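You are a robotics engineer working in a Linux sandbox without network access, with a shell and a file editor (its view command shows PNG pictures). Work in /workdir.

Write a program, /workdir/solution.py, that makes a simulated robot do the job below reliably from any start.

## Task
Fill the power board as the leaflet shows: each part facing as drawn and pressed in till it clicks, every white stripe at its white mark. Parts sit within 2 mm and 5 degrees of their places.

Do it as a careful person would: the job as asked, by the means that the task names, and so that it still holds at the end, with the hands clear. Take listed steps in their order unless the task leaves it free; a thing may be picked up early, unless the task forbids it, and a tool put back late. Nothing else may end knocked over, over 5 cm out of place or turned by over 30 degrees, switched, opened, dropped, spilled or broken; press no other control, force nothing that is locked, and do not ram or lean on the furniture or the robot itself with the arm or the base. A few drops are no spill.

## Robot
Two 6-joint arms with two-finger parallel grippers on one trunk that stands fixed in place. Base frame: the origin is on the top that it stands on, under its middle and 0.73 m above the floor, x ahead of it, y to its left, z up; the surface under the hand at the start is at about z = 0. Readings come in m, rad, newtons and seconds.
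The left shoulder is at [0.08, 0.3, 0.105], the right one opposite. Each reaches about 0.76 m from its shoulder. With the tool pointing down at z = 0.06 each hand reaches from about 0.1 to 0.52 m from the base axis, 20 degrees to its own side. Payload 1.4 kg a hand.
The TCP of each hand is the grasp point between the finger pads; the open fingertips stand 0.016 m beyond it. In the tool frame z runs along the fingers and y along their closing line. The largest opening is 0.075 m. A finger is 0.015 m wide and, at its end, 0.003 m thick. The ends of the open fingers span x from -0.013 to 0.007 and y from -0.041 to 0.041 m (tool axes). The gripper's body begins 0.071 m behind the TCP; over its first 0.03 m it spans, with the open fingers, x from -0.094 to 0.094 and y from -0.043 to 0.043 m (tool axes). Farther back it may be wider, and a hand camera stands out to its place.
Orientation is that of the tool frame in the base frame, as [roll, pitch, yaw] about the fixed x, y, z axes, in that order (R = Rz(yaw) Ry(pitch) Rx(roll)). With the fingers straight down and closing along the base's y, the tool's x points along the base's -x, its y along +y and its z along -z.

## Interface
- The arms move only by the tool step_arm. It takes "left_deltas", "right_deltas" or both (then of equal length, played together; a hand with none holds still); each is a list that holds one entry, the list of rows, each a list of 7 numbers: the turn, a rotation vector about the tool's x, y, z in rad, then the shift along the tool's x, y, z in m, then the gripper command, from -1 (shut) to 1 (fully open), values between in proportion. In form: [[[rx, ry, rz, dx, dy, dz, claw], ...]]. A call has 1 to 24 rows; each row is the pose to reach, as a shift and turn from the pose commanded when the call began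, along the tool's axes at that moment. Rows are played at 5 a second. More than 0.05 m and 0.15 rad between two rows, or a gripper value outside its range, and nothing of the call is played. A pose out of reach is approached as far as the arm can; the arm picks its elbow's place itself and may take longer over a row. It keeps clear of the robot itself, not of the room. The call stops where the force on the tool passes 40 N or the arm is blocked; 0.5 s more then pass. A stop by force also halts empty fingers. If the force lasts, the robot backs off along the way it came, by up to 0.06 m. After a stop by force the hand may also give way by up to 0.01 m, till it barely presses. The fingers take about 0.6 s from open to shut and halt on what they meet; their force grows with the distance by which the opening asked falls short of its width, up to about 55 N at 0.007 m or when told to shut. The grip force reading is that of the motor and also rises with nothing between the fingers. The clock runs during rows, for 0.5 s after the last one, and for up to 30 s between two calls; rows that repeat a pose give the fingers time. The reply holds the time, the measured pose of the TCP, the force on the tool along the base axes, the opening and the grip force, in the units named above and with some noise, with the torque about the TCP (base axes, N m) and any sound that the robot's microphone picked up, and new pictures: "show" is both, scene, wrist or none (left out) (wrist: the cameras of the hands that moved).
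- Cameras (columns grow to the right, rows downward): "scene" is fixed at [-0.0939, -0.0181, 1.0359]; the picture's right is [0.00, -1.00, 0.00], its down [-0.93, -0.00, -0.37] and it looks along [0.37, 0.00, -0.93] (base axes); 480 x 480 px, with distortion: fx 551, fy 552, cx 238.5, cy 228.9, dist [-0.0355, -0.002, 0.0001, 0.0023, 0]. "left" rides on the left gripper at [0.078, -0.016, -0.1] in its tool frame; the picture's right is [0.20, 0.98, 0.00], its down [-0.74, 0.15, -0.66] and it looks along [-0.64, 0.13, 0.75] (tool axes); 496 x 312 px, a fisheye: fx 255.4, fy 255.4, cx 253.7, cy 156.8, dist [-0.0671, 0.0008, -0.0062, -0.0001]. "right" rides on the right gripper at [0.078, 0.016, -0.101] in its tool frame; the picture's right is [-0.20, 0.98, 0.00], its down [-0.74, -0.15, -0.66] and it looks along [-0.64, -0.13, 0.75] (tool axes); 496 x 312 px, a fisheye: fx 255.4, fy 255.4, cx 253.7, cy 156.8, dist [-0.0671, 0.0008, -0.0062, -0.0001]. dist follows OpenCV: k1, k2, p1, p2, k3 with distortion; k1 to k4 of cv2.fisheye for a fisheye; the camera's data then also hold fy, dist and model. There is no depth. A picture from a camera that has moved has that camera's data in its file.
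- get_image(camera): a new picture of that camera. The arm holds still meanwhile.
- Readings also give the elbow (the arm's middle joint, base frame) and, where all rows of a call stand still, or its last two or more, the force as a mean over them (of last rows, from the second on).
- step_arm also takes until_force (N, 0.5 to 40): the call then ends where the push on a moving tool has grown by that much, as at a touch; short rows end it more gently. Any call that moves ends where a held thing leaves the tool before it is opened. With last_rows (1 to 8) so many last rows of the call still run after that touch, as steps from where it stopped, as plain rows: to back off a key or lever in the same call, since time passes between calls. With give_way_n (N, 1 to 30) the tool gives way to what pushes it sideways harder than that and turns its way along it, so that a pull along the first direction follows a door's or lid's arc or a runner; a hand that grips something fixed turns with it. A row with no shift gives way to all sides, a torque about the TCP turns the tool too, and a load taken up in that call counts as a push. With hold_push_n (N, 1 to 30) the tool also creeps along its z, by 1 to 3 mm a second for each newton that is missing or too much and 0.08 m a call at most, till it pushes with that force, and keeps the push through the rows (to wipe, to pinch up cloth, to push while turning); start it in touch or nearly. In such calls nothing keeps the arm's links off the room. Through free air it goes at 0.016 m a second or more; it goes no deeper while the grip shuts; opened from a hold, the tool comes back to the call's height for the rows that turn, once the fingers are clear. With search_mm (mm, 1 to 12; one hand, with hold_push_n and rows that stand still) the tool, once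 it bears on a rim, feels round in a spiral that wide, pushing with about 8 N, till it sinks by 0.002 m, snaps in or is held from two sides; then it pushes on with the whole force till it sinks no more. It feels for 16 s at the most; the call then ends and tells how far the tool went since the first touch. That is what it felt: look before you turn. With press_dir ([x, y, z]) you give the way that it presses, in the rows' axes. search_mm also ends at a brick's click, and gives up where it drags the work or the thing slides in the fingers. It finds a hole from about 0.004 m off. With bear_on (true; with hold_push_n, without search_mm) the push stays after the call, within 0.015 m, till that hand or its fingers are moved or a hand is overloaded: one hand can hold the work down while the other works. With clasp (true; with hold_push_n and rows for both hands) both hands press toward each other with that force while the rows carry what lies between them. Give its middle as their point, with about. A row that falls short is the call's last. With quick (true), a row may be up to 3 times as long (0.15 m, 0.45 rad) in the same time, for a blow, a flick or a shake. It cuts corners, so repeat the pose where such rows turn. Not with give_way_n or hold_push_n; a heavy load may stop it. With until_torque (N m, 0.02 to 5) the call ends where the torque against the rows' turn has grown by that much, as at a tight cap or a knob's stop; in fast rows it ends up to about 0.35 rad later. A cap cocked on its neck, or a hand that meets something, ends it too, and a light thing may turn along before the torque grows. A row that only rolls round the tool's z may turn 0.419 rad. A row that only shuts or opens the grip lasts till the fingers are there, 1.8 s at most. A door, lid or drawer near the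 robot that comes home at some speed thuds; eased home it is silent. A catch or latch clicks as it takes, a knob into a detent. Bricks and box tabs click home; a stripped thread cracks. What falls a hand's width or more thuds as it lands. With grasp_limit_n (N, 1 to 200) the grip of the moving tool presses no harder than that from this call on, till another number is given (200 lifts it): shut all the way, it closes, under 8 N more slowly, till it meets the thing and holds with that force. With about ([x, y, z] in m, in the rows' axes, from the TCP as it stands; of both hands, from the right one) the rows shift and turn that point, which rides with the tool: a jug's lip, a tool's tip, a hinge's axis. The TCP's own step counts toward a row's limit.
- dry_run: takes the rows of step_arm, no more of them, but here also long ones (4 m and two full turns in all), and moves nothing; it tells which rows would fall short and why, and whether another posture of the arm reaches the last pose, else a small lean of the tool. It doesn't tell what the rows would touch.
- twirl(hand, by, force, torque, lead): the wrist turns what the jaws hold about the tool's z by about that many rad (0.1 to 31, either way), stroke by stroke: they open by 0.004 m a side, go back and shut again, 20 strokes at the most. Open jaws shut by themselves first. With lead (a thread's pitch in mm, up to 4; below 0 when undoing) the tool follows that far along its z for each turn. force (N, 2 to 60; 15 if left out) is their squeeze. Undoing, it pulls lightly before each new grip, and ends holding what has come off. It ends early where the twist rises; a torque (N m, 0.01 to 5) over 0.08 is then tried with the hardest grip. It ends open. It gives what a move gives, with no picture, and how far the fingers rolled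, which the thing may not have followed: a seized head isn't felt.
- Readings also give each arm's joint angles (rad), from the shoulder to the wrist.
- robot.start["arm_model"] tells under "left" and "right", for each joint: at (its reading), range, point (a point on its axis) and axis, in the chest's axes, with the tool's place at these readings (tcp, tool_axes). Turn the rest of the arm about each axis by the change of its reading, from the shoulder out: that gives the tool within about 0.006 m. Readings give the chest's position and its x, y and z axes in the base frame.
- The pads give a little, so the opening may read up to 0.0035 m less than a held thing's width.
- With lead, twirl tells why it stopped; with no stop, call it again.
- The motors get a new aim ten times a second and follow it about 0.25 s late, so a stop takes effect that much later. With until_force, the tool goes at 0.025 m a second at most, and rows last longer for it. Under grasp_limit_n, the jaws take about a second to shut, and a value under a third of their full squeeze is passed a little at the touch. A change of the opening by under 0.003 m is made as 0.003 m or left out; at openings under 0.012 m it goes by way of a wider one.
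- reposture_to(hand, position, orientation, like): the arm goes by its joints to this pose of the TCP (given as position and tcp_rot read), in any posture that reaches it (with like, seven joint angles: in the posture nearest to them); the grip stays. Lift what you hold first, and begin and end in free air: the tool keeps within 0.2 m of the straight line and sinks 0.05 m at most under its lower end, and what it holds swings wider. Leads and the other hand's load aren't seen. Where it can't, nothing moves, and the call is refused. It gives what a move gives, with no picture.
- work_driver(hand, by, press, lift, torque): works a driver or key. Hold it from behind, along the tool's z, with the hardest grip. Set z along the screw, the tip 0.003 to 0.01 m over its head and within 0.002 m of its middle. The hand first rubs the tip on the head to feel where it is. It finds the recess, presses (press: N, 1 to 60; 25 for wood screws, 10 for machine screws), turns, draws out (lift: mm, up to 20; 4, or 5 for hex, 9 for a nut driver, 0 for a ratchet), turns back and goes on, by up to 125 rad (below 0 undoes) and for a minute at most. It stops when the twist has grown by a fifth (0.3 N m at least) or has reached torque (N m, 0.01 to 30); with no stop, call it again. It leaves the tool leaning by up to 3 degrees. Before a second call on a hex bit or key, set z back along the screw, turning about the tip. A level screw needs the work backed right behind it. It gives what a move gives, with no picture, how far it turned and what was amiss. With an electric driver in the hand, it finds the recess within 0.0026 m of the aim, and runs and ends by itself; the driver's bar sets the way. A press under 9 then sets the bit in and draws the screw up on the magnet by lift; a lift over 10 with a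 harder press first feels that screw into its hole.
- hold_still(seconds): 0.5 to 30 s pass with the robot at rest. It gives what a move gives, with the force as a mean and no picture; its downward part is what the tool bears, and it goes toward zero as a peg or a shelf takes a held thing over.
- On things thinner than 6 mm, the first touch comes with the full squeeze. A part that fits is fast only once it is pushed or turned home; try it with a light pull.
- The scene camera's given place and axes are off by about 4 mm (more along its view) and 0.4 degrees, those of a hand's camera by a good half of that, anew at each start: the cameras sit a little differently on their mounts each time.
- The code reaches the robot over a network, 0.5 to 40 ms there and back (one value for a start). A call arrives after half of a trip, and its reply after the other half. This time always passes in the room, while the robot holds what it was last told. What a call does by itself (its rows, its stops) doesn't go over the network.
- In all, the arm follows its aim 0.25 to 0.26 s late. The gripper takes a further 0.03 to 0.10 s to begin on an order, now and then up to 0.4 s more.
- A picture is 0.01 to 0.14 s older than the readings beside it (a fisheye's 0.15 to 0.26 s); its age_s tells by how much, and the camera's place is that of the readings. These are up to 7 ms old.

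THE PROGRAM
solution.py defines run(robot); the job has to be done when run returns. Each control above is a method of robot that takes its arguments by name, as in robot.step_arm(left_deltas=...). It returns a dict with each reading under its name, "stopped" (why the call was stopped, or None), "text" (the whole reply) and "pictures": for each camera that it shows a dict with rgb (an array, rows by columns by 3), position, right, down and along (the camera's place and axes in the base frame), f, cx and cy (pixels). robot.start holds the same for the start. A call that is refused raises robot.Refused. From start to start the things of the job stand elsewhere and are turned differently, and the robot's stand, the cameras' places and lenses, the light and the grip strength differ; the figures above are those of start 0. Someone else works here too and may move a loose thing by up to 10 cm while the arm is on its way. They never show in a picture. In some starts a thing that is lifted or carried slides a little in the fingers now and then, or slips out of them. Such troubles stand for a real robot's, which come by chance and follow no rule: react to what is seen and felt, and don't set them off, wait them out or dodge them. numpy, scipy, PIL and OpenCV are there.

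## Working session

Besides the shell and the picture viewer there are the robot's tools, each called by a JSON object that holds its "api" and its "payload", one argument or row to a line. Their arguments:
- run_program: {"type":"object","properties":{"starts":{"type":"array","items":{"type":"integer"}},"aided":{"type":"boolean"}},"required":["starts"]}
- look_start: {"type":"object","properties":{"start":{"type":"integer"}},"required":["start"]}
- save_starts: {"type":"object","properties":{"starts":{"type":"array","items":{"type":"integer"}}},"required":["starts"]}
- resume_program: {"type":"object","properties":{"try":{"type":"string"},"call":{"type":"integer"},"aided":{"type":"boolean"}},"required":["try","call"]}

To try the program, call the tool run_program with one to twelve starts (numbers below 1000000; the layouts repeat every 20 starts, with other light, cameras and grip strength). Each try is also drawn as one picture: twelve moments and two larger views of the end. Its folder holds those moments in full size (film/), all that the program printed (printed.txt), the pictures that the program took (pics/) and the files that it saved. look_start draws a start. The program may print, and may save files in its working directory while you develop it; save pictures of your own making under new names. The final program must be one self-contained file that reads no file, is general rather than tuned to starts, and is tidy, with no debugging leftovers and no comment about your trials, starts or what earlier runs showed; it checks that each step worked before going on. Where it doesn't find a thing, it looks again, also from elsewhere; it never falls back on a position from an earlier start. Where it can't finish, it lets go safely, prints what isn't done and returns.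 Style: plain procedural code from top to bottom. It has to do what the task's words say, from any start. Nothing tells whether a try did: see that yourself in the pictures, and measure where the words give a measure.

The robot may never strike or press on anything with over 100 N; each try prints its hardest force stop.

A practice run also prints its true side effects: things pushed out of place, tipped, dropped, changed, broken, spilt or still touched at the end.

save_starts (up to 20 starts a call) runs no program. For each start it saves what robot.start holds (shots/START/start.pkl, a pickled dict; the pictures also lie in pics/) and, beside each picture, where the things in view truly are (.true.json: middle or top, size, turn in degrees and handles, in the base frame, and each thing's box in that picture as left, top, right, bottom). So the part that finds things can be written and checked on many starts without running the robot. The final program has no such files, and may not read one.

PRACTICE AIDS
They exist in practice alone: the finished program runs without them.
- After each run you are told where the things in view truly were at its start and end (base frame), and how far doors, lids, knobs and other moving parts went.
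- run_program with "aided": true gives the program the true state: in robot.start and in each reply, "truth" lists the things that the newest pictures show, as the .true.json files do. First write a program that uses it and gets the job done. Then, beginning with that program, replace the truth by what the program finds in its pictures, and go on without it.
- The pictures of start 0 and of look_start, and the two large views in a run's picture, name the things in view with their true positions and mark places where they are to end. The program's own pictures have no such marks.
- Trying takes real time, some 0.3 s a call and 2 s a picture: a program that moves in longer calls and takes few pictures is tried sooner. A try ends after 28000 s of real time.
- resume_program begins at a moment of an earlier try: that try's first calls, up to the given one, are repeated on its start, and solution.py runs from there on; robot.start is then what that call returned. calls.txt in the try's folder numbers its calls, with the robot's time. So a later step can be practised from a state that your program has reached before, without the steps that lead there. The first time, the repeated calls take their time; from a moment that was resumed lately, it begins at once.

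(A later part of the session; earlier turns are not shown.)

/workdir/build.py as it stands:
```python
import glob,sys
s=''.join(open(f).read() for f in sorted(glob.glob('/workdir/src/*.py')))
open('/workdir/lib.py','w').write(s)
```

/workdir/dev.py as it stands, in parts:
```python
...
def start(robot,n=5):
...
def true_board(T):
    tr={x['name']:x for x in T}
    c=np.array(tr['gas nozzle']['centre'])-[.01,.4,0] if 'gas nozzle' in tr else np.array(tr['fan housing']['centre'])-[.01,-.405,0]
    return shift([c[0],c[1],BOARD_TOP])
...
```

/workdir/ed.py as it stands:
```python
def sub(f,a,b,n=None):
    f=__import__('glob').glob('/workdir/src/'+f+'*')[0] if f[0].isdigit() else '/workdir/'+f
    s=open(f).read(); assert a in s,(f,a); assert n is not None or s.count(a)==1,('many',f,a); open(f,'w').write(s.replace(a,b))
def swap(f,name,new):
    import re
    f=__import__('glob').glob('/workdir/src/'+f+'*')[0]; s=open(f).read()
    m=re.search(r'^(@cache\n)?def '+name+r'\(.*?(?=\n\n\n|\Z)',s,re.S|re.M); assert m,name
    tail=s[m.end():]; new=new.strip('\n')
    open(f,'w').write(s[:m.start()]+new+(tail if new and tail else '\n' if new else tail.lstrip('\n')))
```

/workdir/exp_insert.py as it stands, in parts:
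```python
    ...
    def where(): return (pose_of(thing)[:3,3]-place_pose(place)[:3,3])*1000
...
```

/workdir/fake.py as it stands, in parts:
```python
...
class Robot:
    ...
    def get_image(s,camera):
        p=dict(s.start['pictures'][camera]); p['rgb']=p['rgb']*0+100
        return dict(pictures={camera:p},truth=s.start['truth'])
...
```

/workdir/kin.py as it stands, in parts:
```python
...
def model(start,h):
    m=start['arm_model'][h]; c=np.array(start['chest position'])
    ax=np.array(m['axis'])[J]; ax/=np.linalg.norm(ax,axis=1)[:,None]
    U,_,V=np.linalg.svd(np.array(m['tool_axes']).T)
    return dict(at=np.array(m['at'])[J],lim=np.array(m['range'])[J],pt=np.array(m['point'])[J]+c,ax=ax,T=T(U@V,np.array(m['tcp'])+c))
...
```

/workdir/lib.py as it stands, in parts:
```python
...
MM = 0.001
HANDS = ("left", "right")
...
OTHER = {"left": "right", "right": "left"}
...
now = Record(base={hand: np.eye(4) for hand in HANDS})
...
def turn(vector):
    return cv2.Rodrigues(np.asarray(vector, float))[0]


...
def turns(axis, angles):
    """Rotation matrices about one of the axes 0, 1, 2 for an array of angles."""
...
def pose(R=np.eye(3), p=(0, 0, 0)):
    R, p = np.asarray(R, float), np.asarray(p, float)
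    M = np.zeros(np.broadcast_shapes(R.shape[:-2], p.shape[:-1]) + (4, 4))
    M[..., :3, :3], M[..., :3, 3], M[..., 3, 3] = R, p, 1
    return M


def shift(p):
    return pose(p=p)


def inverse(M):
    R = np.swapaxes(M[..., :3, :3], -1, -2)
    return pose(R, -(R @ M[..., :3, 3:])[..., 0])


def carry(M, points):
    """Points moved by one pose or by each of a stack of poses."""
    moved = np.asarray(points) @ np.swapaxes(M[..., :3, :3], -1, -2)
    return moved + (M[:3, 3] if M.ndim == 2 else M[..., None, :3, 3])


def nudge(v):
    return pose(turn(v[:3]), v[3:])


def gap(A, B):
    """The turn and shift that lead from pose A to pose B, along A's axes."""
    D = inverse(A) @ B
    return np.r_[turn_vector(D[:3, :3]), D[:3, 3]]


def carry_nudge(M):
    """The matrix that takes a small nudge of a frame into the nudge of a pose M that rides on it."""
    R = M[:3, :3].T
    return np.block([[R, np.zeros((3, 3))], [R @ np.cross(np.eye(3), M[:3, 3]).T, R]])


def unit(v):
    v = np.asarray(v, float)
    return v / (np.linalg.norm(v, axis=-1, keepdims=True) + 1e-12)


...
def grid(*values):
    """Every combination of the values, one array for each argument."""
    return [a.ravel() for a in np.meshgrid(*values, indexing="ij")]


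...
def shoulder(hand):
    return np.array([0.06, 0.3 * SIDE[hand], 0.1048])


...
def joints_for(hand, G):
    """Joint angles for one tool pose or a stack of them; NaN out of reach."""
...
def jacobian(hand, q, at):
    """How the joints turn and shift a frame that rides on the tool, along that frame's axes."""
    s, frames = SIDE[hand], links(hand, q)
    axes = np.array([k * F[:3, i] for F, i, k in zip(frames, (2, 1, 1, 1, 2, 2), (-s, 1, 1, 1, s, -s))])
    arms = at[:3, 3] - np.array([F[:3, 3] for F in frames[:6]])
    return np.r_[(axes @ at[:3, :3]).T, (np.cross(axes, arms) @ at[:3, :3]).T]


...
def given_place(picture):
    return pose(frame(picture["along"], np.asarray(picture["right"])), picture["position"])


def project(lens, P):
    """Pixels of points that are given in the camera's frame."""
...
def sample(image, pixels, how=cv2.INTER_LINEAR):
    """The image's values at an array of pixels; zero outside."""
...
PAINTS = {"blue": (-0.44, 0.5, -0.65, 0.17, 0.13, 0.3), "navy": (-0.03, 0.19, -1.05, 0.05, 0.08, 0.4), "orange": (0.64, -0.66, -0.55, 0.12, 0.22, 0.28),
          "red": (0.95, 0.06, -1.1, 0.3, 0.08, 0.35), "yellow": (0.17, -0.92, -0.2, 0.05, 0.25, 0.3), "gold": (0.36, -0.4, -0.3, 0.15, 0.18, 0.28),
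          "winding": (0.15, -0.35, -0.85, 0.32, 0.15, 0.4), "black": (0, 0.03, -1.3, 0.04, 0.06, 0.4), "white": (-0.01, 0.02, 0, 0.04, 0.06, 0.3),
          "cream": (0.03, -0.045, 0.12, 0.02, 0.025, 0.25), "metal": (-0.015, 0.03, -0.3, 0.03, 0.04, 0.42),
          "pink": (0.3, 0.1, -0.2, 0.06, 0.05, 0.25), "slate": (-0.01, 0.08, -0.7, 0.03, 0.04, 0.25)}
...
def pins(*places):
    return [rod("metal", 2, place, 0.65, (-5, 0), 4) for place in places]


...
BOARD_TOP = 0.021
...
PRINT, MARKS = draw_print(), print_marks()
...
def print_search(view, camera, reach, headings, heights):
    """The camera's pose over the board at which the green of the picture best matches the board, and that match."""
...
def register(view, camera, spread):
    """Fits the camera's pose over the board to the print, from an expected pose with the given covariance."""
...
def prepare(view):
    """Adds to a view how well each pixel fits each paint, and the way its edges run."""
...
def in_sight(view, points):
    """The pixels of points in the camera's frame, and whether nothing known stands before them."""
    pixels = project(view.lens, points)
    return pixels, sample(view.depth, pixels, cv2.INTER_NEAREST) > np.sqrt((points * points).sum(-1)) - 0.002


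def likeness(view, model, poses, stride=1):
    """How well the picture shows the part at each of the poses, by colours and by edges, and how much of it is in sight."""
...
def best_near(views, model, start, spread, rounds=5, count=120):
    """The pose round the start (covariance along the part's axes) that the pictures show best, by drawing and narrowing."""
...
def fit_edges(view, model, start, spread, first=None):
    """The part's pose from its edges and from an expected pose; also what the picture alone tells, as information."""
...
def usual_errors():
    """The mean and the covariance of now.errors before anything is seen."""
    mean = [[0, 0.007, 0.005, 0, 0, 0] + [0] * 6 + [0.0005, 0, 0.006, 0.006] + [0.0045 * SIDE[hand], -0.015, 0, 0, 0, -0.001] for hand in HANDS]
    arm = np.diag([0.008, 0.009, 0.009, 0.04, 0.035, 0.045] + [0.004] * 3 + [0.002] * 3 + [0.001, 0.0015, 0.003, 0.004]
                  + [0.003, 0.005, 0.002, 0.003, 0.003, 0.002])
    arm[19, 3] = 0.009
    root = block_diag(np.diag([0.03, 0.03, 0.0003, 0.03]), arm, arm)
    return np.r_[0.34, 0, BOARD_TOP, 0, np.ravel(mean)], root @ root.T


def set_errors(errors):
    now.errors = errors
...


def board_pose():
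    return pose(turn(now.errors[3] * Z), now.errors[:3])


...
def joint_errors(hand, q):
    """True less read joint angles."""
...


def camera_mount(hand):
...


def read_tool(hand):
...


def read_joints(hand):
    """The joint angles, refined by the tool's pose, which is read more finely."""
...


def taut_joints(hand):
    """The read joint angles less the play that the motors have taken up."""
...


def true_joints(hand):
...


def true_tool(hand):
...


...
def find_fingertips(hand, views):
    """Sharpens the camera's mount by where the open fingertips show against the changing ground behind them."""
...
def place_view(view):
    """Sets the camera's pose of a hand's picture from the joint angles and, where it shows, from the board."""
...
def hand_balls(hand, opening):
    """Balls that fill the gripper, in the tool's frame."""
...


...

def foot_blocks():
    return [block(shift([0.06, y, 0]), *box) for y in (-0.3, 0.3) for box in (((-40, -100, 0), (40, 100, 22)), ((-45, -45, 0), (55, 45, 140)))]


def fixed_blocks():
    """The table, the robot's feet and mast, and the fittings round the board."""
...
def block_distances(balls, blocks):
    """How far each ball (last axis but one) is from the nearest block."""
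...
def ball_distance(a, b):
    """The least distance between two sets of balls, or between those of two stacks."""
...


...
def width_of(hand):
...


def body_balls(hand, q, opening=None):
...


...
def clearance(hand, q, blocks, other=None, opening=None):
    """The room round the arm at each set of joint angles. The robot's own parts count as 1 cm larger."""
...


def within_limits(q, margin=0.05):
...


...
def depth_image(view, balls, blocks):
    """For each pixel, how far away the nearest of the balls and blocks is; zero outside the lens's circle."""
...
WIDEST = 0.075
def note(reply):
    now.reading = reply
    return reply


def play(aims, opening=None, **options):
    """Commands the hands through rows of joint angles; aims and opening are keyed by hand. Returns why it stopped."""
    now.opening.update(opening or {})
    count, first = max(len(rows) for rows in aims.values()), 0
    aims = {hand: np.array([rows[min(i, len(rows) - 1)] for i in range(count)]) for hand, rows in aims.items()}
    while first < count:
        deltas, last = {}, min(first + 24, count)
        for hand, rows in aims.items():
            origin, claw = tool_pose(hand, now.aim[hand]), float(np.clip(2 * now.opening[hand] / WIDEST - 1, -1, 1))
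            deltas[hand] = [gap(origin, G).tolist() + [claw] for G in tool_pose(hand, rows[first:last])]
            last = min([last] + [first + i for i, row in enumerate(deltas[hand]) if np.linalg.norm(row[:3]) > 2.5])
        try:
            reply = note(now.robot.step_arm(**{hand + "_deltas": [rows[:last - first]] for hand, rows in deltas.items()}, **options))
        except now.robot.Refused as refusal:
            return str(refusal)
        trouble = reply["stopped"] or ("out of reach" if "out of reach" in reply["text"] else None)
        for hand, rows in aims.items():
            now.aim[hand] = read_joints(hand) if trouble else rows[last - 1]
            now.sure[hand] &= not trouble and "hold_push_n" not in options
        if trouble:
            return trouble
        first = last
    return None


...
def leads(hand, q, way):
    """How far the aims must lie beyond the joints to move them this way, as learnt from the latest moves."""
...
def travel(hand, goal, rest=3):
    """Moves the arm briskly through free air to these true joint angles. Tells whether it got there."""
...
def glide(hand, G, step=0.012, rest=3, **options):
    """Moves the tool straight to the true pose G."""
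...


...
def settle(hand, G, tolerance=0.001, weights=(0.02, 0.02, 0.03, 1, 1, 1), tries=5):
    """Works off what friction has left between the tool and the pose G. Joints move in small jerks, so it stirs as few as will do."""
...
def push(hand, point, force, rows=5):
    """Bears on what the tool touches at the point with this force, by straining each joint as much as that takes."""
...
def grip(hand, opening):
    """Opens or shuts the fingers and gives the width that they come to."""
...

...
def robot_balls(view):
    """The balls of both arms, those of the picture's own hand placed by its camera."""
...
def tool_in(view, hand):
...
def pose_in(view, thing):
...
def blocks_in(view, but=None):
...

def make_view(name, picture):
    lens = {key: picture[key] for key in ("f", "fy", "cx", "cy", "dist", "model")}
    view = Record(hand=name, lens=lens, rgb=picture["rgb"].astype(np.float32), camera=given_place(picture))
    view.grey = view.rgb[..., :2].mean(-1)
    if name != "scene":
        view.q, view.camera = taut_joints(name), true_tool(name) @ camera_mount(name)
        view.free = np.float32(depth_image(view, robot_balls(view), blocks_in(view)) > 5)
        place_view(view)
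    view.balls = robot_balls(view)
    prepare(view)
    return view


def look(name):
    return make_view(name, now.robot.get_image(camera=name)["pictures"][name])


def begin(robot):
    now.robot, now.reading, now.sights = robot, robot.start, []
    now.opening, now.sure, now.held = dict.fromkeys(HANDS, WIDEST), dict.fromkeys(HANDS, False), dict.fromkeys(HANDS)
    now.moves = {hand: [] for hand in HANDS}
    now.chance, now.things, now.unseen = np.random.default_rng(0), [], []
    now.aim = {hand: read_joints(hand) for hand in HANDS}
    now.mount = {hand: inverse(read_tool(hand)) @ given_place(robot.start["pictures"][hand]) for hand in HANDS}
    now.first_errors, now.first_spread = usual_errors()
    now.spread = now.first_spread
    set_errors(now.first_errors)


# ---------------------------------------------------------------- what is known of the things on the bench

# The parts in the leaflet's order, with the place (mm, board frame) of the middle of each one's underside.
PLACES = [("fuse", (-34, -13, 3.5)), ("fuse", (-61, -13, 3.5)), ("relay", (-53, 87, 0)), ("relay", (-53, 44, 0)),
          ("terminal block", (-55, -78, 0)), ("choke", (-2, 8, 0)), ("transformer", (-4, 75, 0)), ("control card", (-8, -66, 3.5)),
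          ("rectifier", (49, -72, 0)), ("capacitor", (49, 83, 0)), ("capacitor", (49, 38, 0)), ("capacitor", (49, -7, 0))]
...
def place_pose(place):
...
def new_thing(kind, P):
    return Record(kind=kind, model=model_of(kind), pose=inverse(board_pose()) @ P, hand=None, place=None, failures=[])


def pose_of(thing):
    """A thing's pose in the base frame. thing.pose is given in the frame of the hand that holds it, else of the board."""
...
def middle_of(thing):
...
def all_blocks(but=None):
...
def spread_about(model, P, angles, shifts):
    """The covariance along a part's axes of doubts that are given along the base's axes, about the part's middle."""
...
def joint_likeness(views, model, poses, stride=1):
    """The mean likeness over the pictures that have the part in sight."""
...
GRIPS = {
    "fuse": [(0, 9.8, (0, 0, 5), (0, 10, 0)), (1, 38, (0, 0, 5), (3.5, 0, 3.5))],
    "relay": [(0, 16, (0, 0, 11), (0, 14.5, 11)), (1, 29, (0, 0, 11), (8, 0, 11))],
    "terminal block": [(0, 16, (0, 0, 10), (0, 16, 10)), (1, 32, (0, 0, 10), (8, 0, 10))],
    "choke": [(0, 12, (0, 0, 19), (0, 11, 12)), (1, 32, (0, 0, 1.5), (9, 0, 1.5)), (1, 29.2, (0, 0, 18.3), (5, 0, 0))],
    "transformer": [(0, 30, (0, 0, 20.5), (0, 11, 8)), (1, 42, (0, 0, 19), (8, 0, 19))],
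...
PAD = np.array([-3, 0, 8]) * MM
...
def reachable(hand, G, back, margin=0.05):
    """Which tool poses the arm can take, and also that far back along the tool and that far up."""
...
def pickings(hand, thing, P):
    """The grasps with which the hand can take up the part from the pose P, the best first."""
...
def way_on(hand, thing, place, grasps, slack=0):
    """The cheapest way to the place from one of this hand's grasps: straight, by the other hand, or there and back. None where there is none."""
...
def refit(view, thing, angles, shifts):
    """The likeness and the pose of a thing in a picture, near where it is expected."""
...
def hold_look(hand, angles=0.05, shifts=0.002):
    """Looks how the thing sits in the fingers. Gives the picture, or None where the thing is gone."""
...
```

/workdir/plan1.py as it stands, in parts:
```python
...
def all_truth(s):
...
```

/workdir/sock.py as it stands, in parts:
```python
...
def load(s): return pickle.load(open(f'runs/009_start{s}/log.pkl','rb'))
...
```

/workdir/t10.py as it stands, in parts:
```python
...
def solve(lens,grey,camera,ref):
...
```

```bash
cd /workdir
cat > src/60_handling.py <<'E'


# ---------------------------------------------------------------- handling

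def parked(hand):
    return joints_for(hand, pose(turn(0.3 * SIDE[hand] * Z) @ turn(-0.3 * Y) @ np.diag([-1, 1, -1]), [0.3, 0.42 * SIDE[hand], 0.17]))


def park(hand):
    return abs(true_joints(hand) - parked(hand)).max() < 0.06 or travel(hand, parked(hand), rest=1)


def reach(hand, G):
    """Brings the hand to the pose G, and the other arm out of its way."""
    goal, other = joints_for(hand, G), OTHER[hand]
    if not within_limits(goal, 0):
        return False
    if ball_distance(body_balls(hand, goal), body_balls(other, true_joints(other))) < 0.07:
        park(other)
    return travel(hand, goal) or (park(other) and travel(hand, goal)) or (park(hand) and travel(hand, goal))


def pose_over(hand, G, way):
    """A pose some centimetres from G along the way, leant if need be, from which the arm can travel freely."""
    outward = unit((G[:3, 3] - shoulder(hand)) * [1, 1, 0])
    height, lean = grid(np.arange(0.02, 0.1, 0.01), np.array([0, 0.1, 0.2, 0.3, -0.15]))
    poses = pose(Rotation.from_rotvec(lean[:, None] * np.cross(outward, Z)).as_matrix() @ G[:3, :3], G[:3, 3] + height[:, None] * way)
    q = joints_for(hand, poses)
    worth = np.minimum(clearance(hand, q, all_blocks()), 0.022) - 0.02 * abs(lean) - 0.1 * abs(height - 0.05)
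    return poses[np.where(within_limits(q, 0.03), worth, -1).argmax()]


def back_away(hand, way, distance=0.015):
    """Draws the hand straight back a little, and then on into free air."""
    G = true_tool(hand)
    glide(hand, shift(distance * way) @ G, 0.006, 0)
    glide(hand, pose_over(hand, G, way), rest=0)


def steering(view):
    """What takes a pose as a hand's picture has it into the pose to command."""
    return true_tool(view.hand) @ inverse(tool_in(view, view.hand))


def hold(hand, thing, T):
    thing.hand, thing.pose, now.held[hand], now.gripped[hand] = hand, inverse(T), thing, width_of(hand)


def let_go(hand, wider):
    thing, now.held[hand] = now.held[hand], None
    if thing.hand == hand:
        thing.hand, thing.pose = None, inverse(board_pose()) @ pose_of(thing)
    grip(hand, min(now.gripped[hand] + 0.002 + wider, WIDEST))


def close_on(hand, grasp, opening):
    """Shuts the fingers, and opens them again unless they have come to the width of the grasp."""
    if -0.005 < grip(hand, 0) - grasp.width < 0.002:
        return True
    grip(hand, opening)
    return False


def differs(thing, A, B, distance, angle):
    """Whether two poses of a thing lie farther apart than this."""
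    return np.linalg.norm(carry(A, thing.model.middle) - carry(B, thing.model.middle)) > distance or np.linalg.norm(gap(A, B)[:3]) > angle


def pick(hand, thing, grasp):
    """Takes the thing up. Gives None where it does not lie as planned, else whether the grasp worked."""
    planned = pose_of(thing)
    grip(hand, grasp.opening)
    if not reach(hand, pose_over(hand, planned @ grasp.approach, unit(Z - grasp.G[:3, 2]))):
        return False
    for back in (0.025, 0.004):
        view = look(hand)
        check_things(view, thing)
        if thing not in now.things or differs(thing, planned, pose_of(thing), 0.006, 0.15):
            if back < 0.01:
                back_away(hand, -grasp.G[:3, 2])
            return None
        G = steering(view) @ pose_of(thing) @ grasp.approach
        glide(hand, G @ shift(-back * Z))
        settle(hand, G @ shift(-back * Z), 0.0015)
    glide(hand, G, free=False)
    if not close_on(hand, grasp, grasp.opening):
        back_away(hand, -G[:3, 2])
        return False
    hold(hand, thing, grasp.T)
    back_away(hand, Z)
    hold_look(hand, 1.3)
    return True


def hand_over(giver, thing, way):
    """Passes the thing to the other hand. Gives None where it does not sit as planned, else whether the new grasp worked."""
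    taker, planned, opening = OTHER[giver], thing.pose, min(way.take.width + 0.014, WIDEST)
    grip(taker, opening)
    if not (reach(giver, way.P @ inverse(thing.pose)) and travel(taker, joints_for(taker, pose_of(thing) @ way.take.T @ shift(-0.045 * Z)))):
        return False
    hold_look(giver)
    for back in (0.022, 0):
        view = look(taker)
        score, P = refit(view, thing, spread_about(thing.model, pose_of(thing), 0.03, 0.003), True)
        if np.linalg.norm(gap(pose_of(thing), P)[:3]) > 0.2:
            thing.pose = thing.pose @ nearest_flip(thing.kind, inverse(pose_of(thing)) @ P)
        if differs(thing, planned, thing.pose, 0.005, 0.2) or score < 0.1:
            glide(taker, true_tool(taker) @ shift(-0.025 * Z), rest=0)
            return None if score >= 0.1 else False
        G = steering(view) @ P @ way.take.T @ shift(-back * Z)
        glide(taker, G)
        settle(taker, G, 0.0012)
    if not close_on(taker, way.take, opening):
        glide(taker, true_tool(taker) @ shift(-0.045 * Z), rest=0)
        hold_look(giver, 1.3)
        return False
    hold(taker, thing, way.take.T)
    let_go(giver, 0.009)
    glide(giver, true_tool(giver) @ shift(-0.05 * Z))
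    hold_look(taker)
    return True


def put_down(hand):
    """Lays the held thing on the freest piece of bench that the hand can reach, and looks how it has come to lie."""
    thing, blocks = now.held[hand], all_blocks()
    x, y, lean, roll = grid(np.arange(0.16, 0.45, 0.03), SIDE[hand] * np.arange(0, 0.36, 0.03), np.array([-0.4, 0, 0.4]), np.arange(-2, 3) * 0.7)
    R = turns(2, np.arctan2(y - shoulder(hand)[1], x - shoulder(hand)[0]) + roll) @ turns(1, lean) @ np.diag([-1, 1, -1])
    low = np.r_[carry(thing.pose, thing.model.corners), hand_balls(hand, width_of(hand))[:, :3] + 0.002 * Z]
    G = pose(R, np.stack([x, y, 0.001 - (R[:, 2] @ low.T).min(1)], -1))
    G = G[reachable(hand, G, 0.03, 0.1)]
    room = np.minimum(clearance(hand, joints_for(hand, G), blocks[1:]), 0.04) - 0.5 * carry(G @ thing.pose, thing.model.middle[None])[:, 0, 2]
    for k in np.argsort(-room)[:4]:
        if reach(hand, pose_over(hand, G[k], Z)):
            glide(hand, G[k], 0.008, free=False)
            break
    let_go(hand, 0.014)
    back_away(hand, Z)
    lose(thing)


# ---------------------------------------------------------------- pressing parts home

def seat_of(kind):
    """The heights over its place at which a part first touches and under which it has entered, its play along x and y, and its pins' reach."""
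    reach = {"fuse": 15, "control card": 27, "capacitor": 5, "rectifier": 19, "transformer": 17}.get(kind, 10)
    return np.array([*{"fuse": (9.7, 7.3, 1.5, 1.3), "control card": (7.4, 5.2, 0.5, 0.8)}.get(kind, (5, 3.2, 0.7, 0.7)), reach]) * MM


def back_off(hand, G, point):
    """A small change of every joint that lifts the point by 4 mm and otherwise only turns the tool about it."""
    twists = now.chance.normal(size=(1500, 3)) * 0.023
    steps = np.linalg.solve(jacobian(hand, joints_for(hand, G), shift(point)), np.c_[twists, np.tile(0.004 * Z, (len(twists), 1))].T).T
    stirred = np.minimum(abs(steps) / [0.011, 0.018, 0.018, 0.018, 0.018, 0.018], 1).min(1)
    return steps[(stirred - 6 * np.linalg.norm(twists, axis=1) - (steps[:, 1] > 0) - 1.0 * ~within_limits(joints_for(hand, G) + steps, 0.015)).argmax()]


def peck(hand, G, point, step):
    """Sets the tool down lightly at the pose G. Each joint comes in from the same side every time, so friction errs alike."""
    q, way = joints_for(hand, G), -np.sign(step)
    ahead, back = (leads(hand, q, sign * way) + sign * way * BACKLASH for sign in (1, -1))
    up = np.eye(6)[1] * -0.003 / np.hypot(*(point - shoulder(hand))[:2])
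    hover = q - joint_errors(hand, q) + up + ahead
    rows = [hover - ahead + step + back] * 2 + [*np.linspace(hover + step, hover, 4), hover, hover, *[hover - k * up for k in (1, 2, 3.2, 3.2)]]
    return play({hand: np.clip(rows, LIMITS[:, 0] + 0.003, LIMITS[:, 1] - 0.003)})


def sight_errors(thing, view):
    """Draws of how far (x, y, z, heading) a held part may truly be from where its hand's camera sees it."""
    ray = unit(carry(pose_in(view, thing), thing.model.middle) - view.camera[:3, 3])
    across = 0.00035 if view.marks >= 6 else 0.0007
    draws = now.chance.normal(size=(2000, 4)) * [across, across, across, 0.04 if thing.kind == "capacitor" else 0.008]
    draws[:, :3] += 0.001 * now.chance.normal(size=(2000, 1)) * ray
    return draws * np.where(np.arange(2000) % 5 == 0, 2.5, 1)[:, None]


def best_aim(kind, errors, misses):
    """Where to set the part down next (x, y, z, heading), given where it has come to stand without entering."""
    touch, _, play_x, play_y, arm = seat_of(kind)

    def astray(v):
        return np.hypot(v[..., 0] / play_x, v[..., 1] / play_y) + abs(v[..., 3]) * arm / play_x

    weights = np.ones(len(errors))
    for miss in misses:
        weights *= 1 - 0.8 / (1 + astray(miss + errors) ** 8)
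    if misses and kind != "fuse":
        weights *= np.exp(-0.5 * ((np.median([miss[2] for miss in misses]) + errors[:, 2] - touch) / 0.0003) ** 2) + 0.01
    weights /= weights.sum()
    aims = -np.r_[[weights @ errors], errors[now.chance.choice(len(errors), 100, p=weights)]]
    return aims[(np.exp(-0.5 * (astray(aims[:, None] + errors) / 1.2) ** 2) @ weights).argmax()]


def offset_from(place, view, thing):
    """How far (x, y, z, heading) a picture shows the part from its place."""
    return gap(place_pose(place), pose_in(view, thing))[[3, 4, 5, 2]]


def press(hand, thing, place, entered):
    """Pushes ever harder till the part clicks, unless it proves to stand on its pins. Tells whether it clicked."""
    clicks, point = now.clicks, pose_of(thing)[:3, 3]
    for force in (7, 12, 17, 22, 26, 30, 34):
        if push(hand, point, -force * Z, 3) or now.clicks > clicks:
            break
        if force == 7 and offset_from(place, hold_look(hand, 0.5), thing)[2] > entered:
            break
    push(hand, point, 0 * Z, 3)
    return now.clicks > clicks


def insert(hand, thing, place, grasp):
    """Tries the held part on its place till it enters, and presses it home. Gives None where it has slid too far, else whether it clicked."""
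    touch, entered = seat_of(thing.kind)[:2]
    thing.pose = thing.pose @ inverse(grasp.same)
    planned, over = thing.pose, shift((touch + 0.008) * Z) @ place_pose(place)
    if not reach(hand, pose_over(hand, over @ inverse(thing.pose), Z)):
        return False
    view = hold_look(hand)
    if differs(thing, planned, thing.pose, 0.004, 0.15):
        return None
    glide(hand, steering(view) @ over @ inverse(thing.pose))
    view, clicks = hold_look(hand, 0.5), now.clicks
    steer, errors, misses, bias = steering(view), sight_errors(thing, view), [], np.zeros(4)
    step = back_off(hand, true_tool(hand), pose_of(thing)[:3, 3])
    for tries in range(1, 25):
        aim = best_aim(thing.kind, errors, misses)
        P = steer @ place_pose(place) @ pose(turn((aim - bias)[3] * Z), (aim - bias)[:3] + touch * Z)
        if not within_limits(joints_for(hand, P @ inverse(thing.pose)), 0) or peck(hand, P @ inverse(thing.pose), P[:3, 3], step):
            break
        landed = offset_from(place, hold_look(hand, 0.5), thing)
        if now.clicks > clicks or (landed[2] - aim[2] < entered + 0.0006 and press(hand, thing, place, entered + aim[2])):
            break
        misses.append(landed)
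        bias += np.clip(landed - aim, [-0.003, -0.003, 0, -0.05], [0.003, 0.003, 0, 0.05]) * max(0.9 / tries, 0.35)
        glide(hand, shift(max(touch + aim[2] + 0.005 - landed[2], 0.003) * Z) @ true_tool(hand), 0.004, 0)
    if now.clicks > clicks:
        let_go(hand, 0.007)
        thing.place, thing.pose = place, inverse(board_pose()) @ place_pose(place)
    back_away(hand, Z)
    return now.clicks > clicks
E
cat > src/70_job.py <<'E'


# ---------------------------------------------------------------- the job

def best_pick(place):
    """The hand, the part and the grasp that lead most easily to the place; None where no part can be taken."""
    parts = [thing for thing in now.things if thing.kind == PLACES[place][0] and thing.place is None]
    ways = [(way.cost, hand, thing, way.grasp) for thing in parts for hand in HANDS
            if (way := way_on(hand, thing, place, pickings(hand, thing, pose_of(thing))))]
    return min(ways, key=lambda way: way[0])[1:] if ways else None


def next_step(place):
    """Brings a part one step nearer to the place: takes it up, hands it over or presses it in."""
    hand = next((hand for hand in HANDS if now.held[hand]), None)
    if hand is None:
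        search()
        choice = best_pick(place)
        if choice is None:
            return
        hand, thing, grasp = choice
        worked = pick(hand, thing, grasp)
    else:
        thing = now.held[hand]
        held = Record(T=inverse(thing.pose)[None], width=np.array([width_of(hand)]), hold=np.array([0.005]), cost=np.zeros(1))
        way = way_on(hand, thing, place, held, slack=1)
        if way is None:
            return put_down(hand)
        if way.take is None:
            grasp, worked = way.grasp, insert(hand, thing, place, way.grasp)
        else:
            hand, grasp, worked = OTHER[hand], way.take, hand_over(hand, thing, way)
    if worked is False:
        thing.failures.append((hand, grasp.T))


def fill(place):
    """Works at one place till its part has clicked in. Tells whether it has."""
    for _ in range(16):
        try:
            next_step(place)
        except InterruptedError:
            for hand in HANDS:
                grip(hand, width_of(hand) if now.held[hand] else max(width_of(hand), 0.02))
                back_away(hand, Z)
        if any(thing.place == place for thing in now.things):
            return True
    return False
E
python - <<'E'
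import pickle
for s in (0,):
    st=pickle.load(open(f'/workdir/shots/{s}/start.pkl','rb')); print(st.keys()); print(st['pictures']['left'].keys())
E
grep -h "snap" runs/01[345]*/trace.txt | head -5 | cut -c1-200; ls runs | tail -5
```

```text
dict_keys(['stopped', 'text', 't', 'left_position', 'left_tcp_rot', 'left_ft_force', 'left_torque', 'left_width', 'left_gripper_force', 'left_joint angles', 'left_elbow', 'right_position', 'right_tcp_rot', 'right_ft_force', 'right_torque', 'right_width', 'right_gripper_force', 'right_joint angles', 'right_elbow', 'chest position', 'chest axes', 'pictures', 'arm_model'])
dict_keys(['position', 'right', 'down', 'along', 'f', 'cx', 'cy', 'fy', 'dist', 'model', 'age_s', 'rgb'])
275.6  ['heard: snap']  r p[294.8,82.5,46.5] e[3,101,63,18,-7,3] f[-0.7,0.8,17.4] w14.9 g55.2
250.6  ['heard: snap']  r p[337.5,27.1,57.3] e[2,61,30,6,-12,2] f[1.2,1.4,10.2] w10.4 g54.3
465.9  ['heard: snap']  l p[393.8,22.7,64.3] e[1,125,68,8,7,0] f[-0.7,1.2,23.1] w49.0 g54.2
187.9  ['heard: snap']  r p[320.6,-15.4,40.8] e[0,71,39,-21,22,-9] f[-1.5,-1.0,13.3] w8.5 g51.1
014_start8
015_start1
015_start2
016_start0
016_start22
```

```bash
cd /workdir; cat > src/45_looking.py <<'E'


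# ---------------------------------------------------------------- keeping track of things by sight

@cache
def flips_of(kind):
    """The turns, end for end and about the upright axis, that leave a part's outline much as it is."""
    if kind == "fuse" or kind not in GRIPS:
        return np.eye(4)[None]
    count, middle = 72 if kind == "capacitor" else 2, np.array(GRIPS[kind][-1][2]) * MM
    over, spin = grid((0, np.pi), np.arange(count) * 2 * np.pi / count)
    return shift(middle) @ pose(turns(0, over) @ turns(2, spin)) @ shift(-middle)


def marking_scores(view, P):
    """For each flip of a capacitor, how well its stripe, tab, lid and lettering match what is light in the picture."""
    rings = np.array([(17.5, z) for z in range(3, 48, 4)] + [(r, z) for z in (50, 0) for r in (5, 9, 12, 15, 16.3)])
    radius, height, angle = *rings.T, np.radians(np.arange(72) * 5)[:, None]
    spots = np.stack(np.broadcast_arrays(radius * np.cos(angle), radius * np.sin(angle), height), -1)
    side, lid = radius > 17, height == 50
    normals = np.where(side[:, None], unit(spots * [1, 1, 0]), np.where(lid[:, None], Z, -Z))
    lettering = side & (abs(angle - 1.5 * np.pi) < 0.63) & (abs(height - 25.5) < 8)
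    white = np.where(side, abs(angle - np.pi) < 0.42, lid & (spots[..., 0] < -11) & (abs(spots[..., 1]) < 6))
    odds, found = np.select([white, lid & (radius < 13.5), lettering], [0.92, 0.75, 0.35], 0.05), []
    for F in flips_of("capacitor")[::72]:
        M = inverse(view.camera) @ P @ F
        points = carry(M, spots * MM)
        pixels, seen = in_sight(view, points)
        weight = seen * np.clip(-(normals @ M[:3, :3].T * unit(points)).sum(-1) * 2 - 0.3, 0, 1)
        found.append((sample(view.tone[..., 2].copy(), pixels), weight))
    shown = found[0][0][(found[0][1] > 0.3) & side]
    dark = np.percentile(shown, 20) if len(shown) > 20 else PAINTS["navy"][2]
    light = [(np.clip((tone - dark - 0.3) / 0.5, 0, 1), weight) for tone, weight in found]
    return np.array([(weight * np.log(p * w + (1 - p) * (1 - w))).sum() for w, weight in light for p in (np.roll(odds, k, 0) for k in range(72))]) / 300


def best_flip(view, thing, P):
    """Adds what the picture tells to the odds of each flip of the thing. Gives the likeliest flip, and the pose that goes with it."""
    flips = flips_of(thing.kind)
    if thing.kind == "capacitor":
        poses, scores = P @ flips, marking_scores(view, P)
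        thing.odds = 0.6 * ndimage.gaussian_filter1d(thing.odds.reshape(2, -1), 2, mode="wrap").ravel()
    else:
        poses = np.array([best_near([view], thing.model, M, spread_about(thing.model, M, 0.03, 0.0015), 3, 60) for M in P @ flips])
        scores = likeness(view, thing.model, poses)[0]
    k = (thing.odds + scores).argmax()
    order = np.einsum("aij,bij->ab", (flips[k] @ flips)[:, :3, :3], flips[:, :3, :3]).argmax(1)
    thing.odds = np.maximum((thing.odds + scores)[order] - (thing.odds + scores)[k], -0.6)
    return flips[k], poses[k]


def refit(view, thing, spread, flip=False):
    """The likeness and the pose of a thing in a picture, near where it is expected. With flip, it may prove to lie the other way round."""
    view.depth = depth_image(view, view.balls, blocks_in(view, thing))
    P = best_near([view], thing.model, pose_in(view, thing), 1.5 * spread)
    if flip and len(thing.odds) > 1:
        F, P = best_flip(view, thing, P)
        thing.pose, spread = thing.pose @ F, carry_nudge(F) @ spread @ carry_nudge(F).T
    P = fit_edges(view, thing.model, pose_in(view, thing), spread, P)[0]
    return joint_likeness([view], thing.model, P[None])[0], P


def between_pads(thing):
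    """The pose of a held thing, set square and central between the pads."""
    across = thing.pose[1, :3]
    axis = abs(across).argmax()
    round_about = {"capacitor": 2, "fuse": 1}.get(thing.kind, axis)
    closing = np.eye(3)[axis] * np.sign(across[axis]) if axis == round_about else unit(across * (np.arange(3) != round_about))
    middle = np.array(next((grip for grip in GRIPS[thing.kind] if grip[0] == axis), GRIPS[thing.kind][0])[2]) * MM
    P = shift(PAD) @ pose(turn(np.cross(thing.pose[:3, :3] @ closing, Y))) @ shift(-PAD) @ thing.pose
    return shift(-carry(P, middle)[1] * Y) @ P


def hold_look(hand, doubt=1):
    """Looks how the held thing sits in the fingers, and gives the picture. With little doubt, a small change counts as noise."""
    thing, view = now.held[hand], look(hand)
    if doubt >= 1:
        thing.pose = between_pads(thing)
    spread = spread_about(thing.model, thing.pose, (0.02, 0.07 * doubt, 0.02), (0.0025 * doubt, 0.0007, 0.0025 * doubt))
    spread[2, 2] += 0.08 ** 2 * (thing.kind == "capacitor")
    score, P = refit(view, thing, spread, doubt >= 1)
    steady = doubt < 1 and not differs(thing, pose_in(view, thing), P, 0.0015, 0.06)
    thing.pose = thing.pose @ nudge(gap(pose_in(view, thing), P) * (0.25 if steady else 1))
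    return view


def lose(thing):
    """Notes that a thing is no longer where it was thought to be."""
    now.lost.append(middle_of(thing))
    now.things = [other for other in now.things if other is not thing]


def check_things(view, wanted):
    """Fits the wanted thing and its loose neighbours anew."""
    for thing in [t for t in now.things if t.place is None and t.kind in GRIPS and np.linalg.norm(middle_of(t) - middle_of(wanted)) < 0.09]:
        view.depth = depth_image(view, view.balls, blocks_in(view, thing))
        if likeness(view, thing.model, pose_of(thing)[None])[1][0] > (0.15 if thing is wanted else 0.6):
            score, P = refit(view, thing, spread_about(thing.model, pose_of(thing), (0.04, 0.04, 0.08), (0.004, 0.004, 0.001)), thing is wanted)
            if score > 0.2:
                thing.pose = inverse(board_pose()) @ P
            else:
                lose(thing)


# ---------------------------------------------------------------- surveying the bench

def bench_spots():
    """Points all over the part of the bench on which things can lie."""
    spots = np.stack(grid(np.arange(0.08, 0.58, 0.025), np.arange(-0.425, 0.44, 0.025), [0.015]), -1)
    return spots[block_distances(np.c_[spots + 0.03 * Z, np.zeros(len(spots))], fixed_blocks()) > 0]


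def view_quality(hand, cameras, spots):
    """How well the hand's camera would show each spot from each pose, were nothing but its own gripper in the way."""
    seen = carry(inverse(cameras), spots)
    ranges = np.linalg.norm(seen, axis=-1)
    clear = sample(now.clear[hand], project(now.lens[hand], seen), cv2.INTER_NEAREST)
    return clear * np.minimum(0.24 / ranges, 1) ** 2 * np.clip((cameras[:, 2:3, 3] - spots[:, 2]) / ranges * 1.5 - 0.3, 0, 1)


def vantage(hand, spots, needs, earlier=()):
    """A tool pose from which the camera sees most of what is needed, unlike the earlier postures, and how much that is."""
    count, chance, mount = 4000, now.chance, camera_mount(hand)
    targets = spots[chance.choice(len(spots), count, p=needs / needs.sum())]
    R = turns(2, np.arctan2(targets[:, 1] - shoulder(hand)[1], targets[:, 0] - shoulder(hand)[0]) + chance.uniform(-0.5, 0.5, count)) \
        @ turns(0, chance.uniform(-0.7, 0.7, count)) @ turns(1, chance.uniform(-0.9, 0.8, count)) @ np.diag([-1, 1, -1]) @ turns(2, chance.uniform(-1.9, 1.9, count))
    G = pose(R, targets - R @ mount[:3, :3] @ unit([0, -0.3, 1]) * chance.uniform(0.2, 0.32, (count, 1)) - R @ mount[:3, 3])
    G = G[within_limits(joints_for(hand, G), 0.1)][:350]
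    if len(G) == 0:
        return None, 0
    q, other = joints_for(hand, G), body_balls(OTHER[hand], parked(OTHER[hand]))
    worth = view_quality(hand, G @ mount, spots) @ needs * (clearance(hand, q, all_blocks(), other) > 0.025)
    for before in earlier:
        worth *= 1 - 0.8 * np.exp(-((q - before) ** 2).sum(1) / 1.2 ** 2)
    return G[worth.argmax()], worth.max()


def find_board():
    """Finds the board roughly in the fixed camera's picture. Tells whether it is there."""
    picture = now.robot.get_image(camera="scene")["pictures"]["scene"]
    view = make_view("scene", picture)
    match, camera = print_search(view, inverse(board_pose()) @ view.camera, 300, np.arange(-3, 4) * 0.04, [0])
    board = view.camera @ inverse(camera)
    now.first_errors[:4] = *board[:2, 3], BOARD_TOP, np.arctan2(board[1, 0], board[0, 0])
    set_errors(now.first_errors)
    now.scene = register(view, camera, np.diag([0.008] * 3 + [0.008] * 3) ** 2)[0] if match > 0.5 else None
    return match > 0.5


def learn_arm(hand):
    """Looks at the board from several sides to learn how the arm and its camera err. Tells whether it has seen the board."""
    marks, earlier, views = carry(board_pose(), np.array(MARKS) * [MM, MM, 0]), [], []
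    for _ in range(9):
        G = vantage(hand, marks, np.ones(len(marks)), earlier)[0]
        if G is not None and reach(hand, G):
            earlier.append(true_joints(hand))
            view = look(hand)
            views += [Record(lens=view.lens, grey=view.grey)] * (view.marks >= 18)
        if len(views) == 5:
            find_fingertips(hand, views)
            break
    return len(views) > 1


def sweep(spots, needs, most):
    """Looks at the spots from one place after another, and gives the pictures one by one."""
    for _ in range(most):
        choices = [(*vantage(hand, spots, needs + 1e-6), hand) for hand in HANDS]
        G, worth, hand = max(choices, key=lambda choice: choice[1])
        if G is None:
            continue
        quality = view_quality(hand, (G @ camera_mount(hand))[None], spots)[0]
        needs *= 1 - 0.4 * quality
        if reach(hand, G):
            view = look(hand)
            view.depth = depth_image(view, view.balls, fixed_blocks()[1:5 + 2])
            needs *= 1 - 0.9 * quality * in_sight(view, carry(inverse(view.camera), spots))[1]
            yield view
E
cat > /tmp/e.py <<'E'
from ed import *
sub('30','''    now.reading = reply
    return reply''','''    now.reading, now.clicks = reply, now.clicks + ("snap" in reply["text"])
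    return reply


def check_loads():
    """Raises InterruptedError where a held thing has left the fingers."""
    for hand, thing in now.held.items():
        if thing and width_of(hand) < 0.5 * now.gripped[hand]:
            now.held[hand] = None
            lose(thing)
            raise InterruptedError(f"the {thing.kind} has slipped out of the fingers")''')
sub('30','''        if trouble:
            return trouble
        first''','''        check_loads()
        if trouble:
            return trouble
        first''')
sub('30','''    if name != "scene":
        view.q''','''    if name == "scene" and now.scene is not None:
        view.camera = board_pose() @ now.scene
    if name != "scene":
        view.q''')
sub('30','''    lens = {key: picture[key] for key in ("f", "fy", "cx", "cy", "dist", "model")}
    view = Record(hand=name, lens=lens,''','''    view = Record(hand=name, lens=now.lens[name], marks=0,''')
swap('30','begin','''
def begin(robot):
    now.robot, now.reading, now.sights, now.scene, now.clicks = robot, robot.start, [], None, 0
    now.opening, now.sure, now.held = dict.fromkeys(HANDS, WIDEST), dict.fromkeys(HANDS, False), dict.fromkeys(HANDS)
    now.moves, now.gripped, now.clear = {hand: [] for hand in HANDS}, {}, {}
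    now.chance, now.things, now.lost, now.unseen = np.random.default_rng(0), [], [], []
    now.first_errors, now.first_spread = usual_errors()
    now.spread = now.first_spread
    set_errors(now.first_errors)
    pictures = robot.start["pictures"]
    now.lens = {name: {key: picture[key] for key in ("f", "fy", "cx", "cy", "dist", "model")} for name, picture in pictures.items()}
    now.aim = {hand: read_joints(hand) for hand in HANDS}
    now.mount = {hand: inverse(read_tool(hand)) @ given_place(pictures[hand]) for hand in HANDS}
    for hand in HANDS:
        own = Record(lens=now.lens[hand], rgb=pictures[hand]["rgb"], camera=now.mount[hand])
        now.clear[hand] = cv2.erode(np.float32(depth_image(own, hand_balls(hand, WIDEST), []) > 5), np.ones((25, 25)), borderValue=0)
''')
sub('40','''hand=None, place=None, failures=[])''','''hand=None, place=None, failures=[],
                  odds=np.zeros(len(flips_of(kind))))''')
sub('60','''        if np.linalg.norm(gap(pose_of(thing), P)[:3]) > 0.2:
            thing.pose = thing.pose @ nearest_flip(thing.kind, inverse(pose_of(thing)) @ P)
        if differs(thing, planned, thing.pose, 0.005, 0.2) or''','''        if differs(thing, planned, thing.pose, 0.005, 0.14) or''')
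sub('60','if thing not in now.things or differs','if not is_known(thing) or differs')
sub('45','''def lose(thing):''','''def is_known(thing):
    return any(other is thing for other in now.things)


def lose(thing):''')
sub('20','np.diag([0.03, 0.03, 0.0003, 0.03])','np.diag([0.012, 0.012, 0.0003, 0.03])')
sub('45','fixed_blocks()[1:5 + 2]','foot_blocks()')
E
PYTHONPATH=. python /tmp/e.py; python build.py; cat > t14.py <<'E'
from dev import *
import fake,plan1
for s in range(20):
    r=fake.Robot(s); begin(r); r.get_image=lambda camera: dict(pictures={camera:r.start['pictures'][camera]})
    t=time.process_time(); ok=find_board(); B=true_board(plan1.all_truth(s))
    print(s,ok,((now.errors[:3]-B[:3,3])*1000).round(),now.errors[3].round(3),((B@now.scene)[:3,3]-r.start['pictures']['scene']['position']).round(3),round(time.process_time()-t,2))
E
python t14.py
```

```text
Traceback (most recent call last):
  File "/workdir/t14.py", line 5, in <module>
    t=time.process_time(); ok=find_board(); B=true_board(plan1.all_truth(s))
                              ~~~~~~~~~~^^
  File "/workdir/lib.py", line 1363, in find_board
    now.scene = register(view, camera, np.diag([0.008] * 3 + [0.008] * 3) ** 2)[0] if match > 0.5 else None
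                ~~~~~~~~^^^^^^^^^^^^^^^^^^^^^^^^^^^^^^^^^^^^^^^^^^^^^^^^^^^^^^^
  File "/workdir/lib.py", line 492, in register
    result = fit_camera(view.lens, start, leeway, *print_matches(view, result[0], reach))
                                                   ~~~~~~~~~~~~~^^^^^^^^^^^^^^^^^^^^^^^^
  File "/workdir/lib.py", line 437, in print_matches
    free = from_above(view.lens, view.free, camera, PRINT_SPAN, PRINT_STEP)
                                 ^^^^^^^^^
AttributeError: 'types.SimpleNamespace' object has no attribute 'free'
```

```bash
cd /workdir; cat > /tmp/e.py <<'E'
from ed import *
swap('30','make_view','''
def make_view(name, picture):
    view = Record(hand=name, lens=now.lens[name], marks=0, rgb=picture["rgb"].astype(np.float32))
    view.grey = view.rgb[..., :2].mean(-1)
    if name == "scene":
        view.camera = given_place(picture) if now.scene is None else board_pose() @ now.scene
    else:
        view.q, view.camera = taut_joints(name), true_tool(name) @ camera_mount(name)
    view.free = np.float32(depth_image(view, robot_balls(view), blocks_in(view)) > 5)
    if name != "scene":
        place_view(view)
    view.balls = robot_balls(view)
    prepare(view)
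    return view
''')
sub('45','''    picture = now.robot.get_image(camera="scene")["pictures"]["scene"]
    view = make_view("scene", picture)
''','''    view = look("scene")
''')
E
PYTHONPATH=. python /tmp/e.py; python build.py; python t14.py
```

```text
0 True [-4.  8.  0.] -0.0 [ 0.003 -0.005  0.005] 0.31
1 True [16. -8.  0.] 0.0 [-0.003 -0.003  0.003] 0.31
2 True [ 4. -0.  0.] -0.0 [-0.001 -0.003  0.007] 0.29
3 True [ 8. -2.  0.] -0.0 [ 0.002 -0.003 -0.002] 0.26
4 True [ -4. -14.   0.] -0.0 [0.004 0.014 0.   ] 0.99
5 True [2. 2. 0.] -0.0 [-0.002 -0.002  0.012] 0.32
6 True [ -4. -10.   0.] -0.0 [0.004 0.001 0.004] 0.31
7 True [-4.  4.  0.] 0.0 [ 0.002 -0.003 -0.   ] 0.32
8 True [ 8. 12.  0.] -0.0 [ 0.005 -0.008  0.002] 0.28
9 True [-8. -2.  0.] -0.0 [ 0.001  0.002 -0.001] 0.31
10 True [-2.  6.  0.] -0.0 [-0.    -0.006  0.004] 0.3
11 True [12. 10.  0.] -0.0 [ 0.005 -0.007 -0.007] 0.31
12 True [8. 6. 0.] -0.0 [ 0.004 -0.002 -0.004] 0.31
13 True [-8. -0.  0.] -0.0 [0.006 0.002 0.003] 0.3
14 True [-2.  2.  0.] 0.0 [-0.004 -0.003 -0.003] 0.29
15 True [-8. -0.  0.] -0.0 [ 0.003 -0.006  0.012] 0.3
16 True [-10.  10.   0.] 0.0 [ 0.002 -0.     0.   ] 0.3
17 True [6. 2. 0.] -0.0 [-0.009 -0.003 -0.008] 0.31
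18 True [-2.  0.  0.] 0.0 [ 0.002 -0.003 -0.004] 0.2
19 True [-4.  4.  0.] -0.0 [ 0.005  0.001 -0.004] 0.26
```

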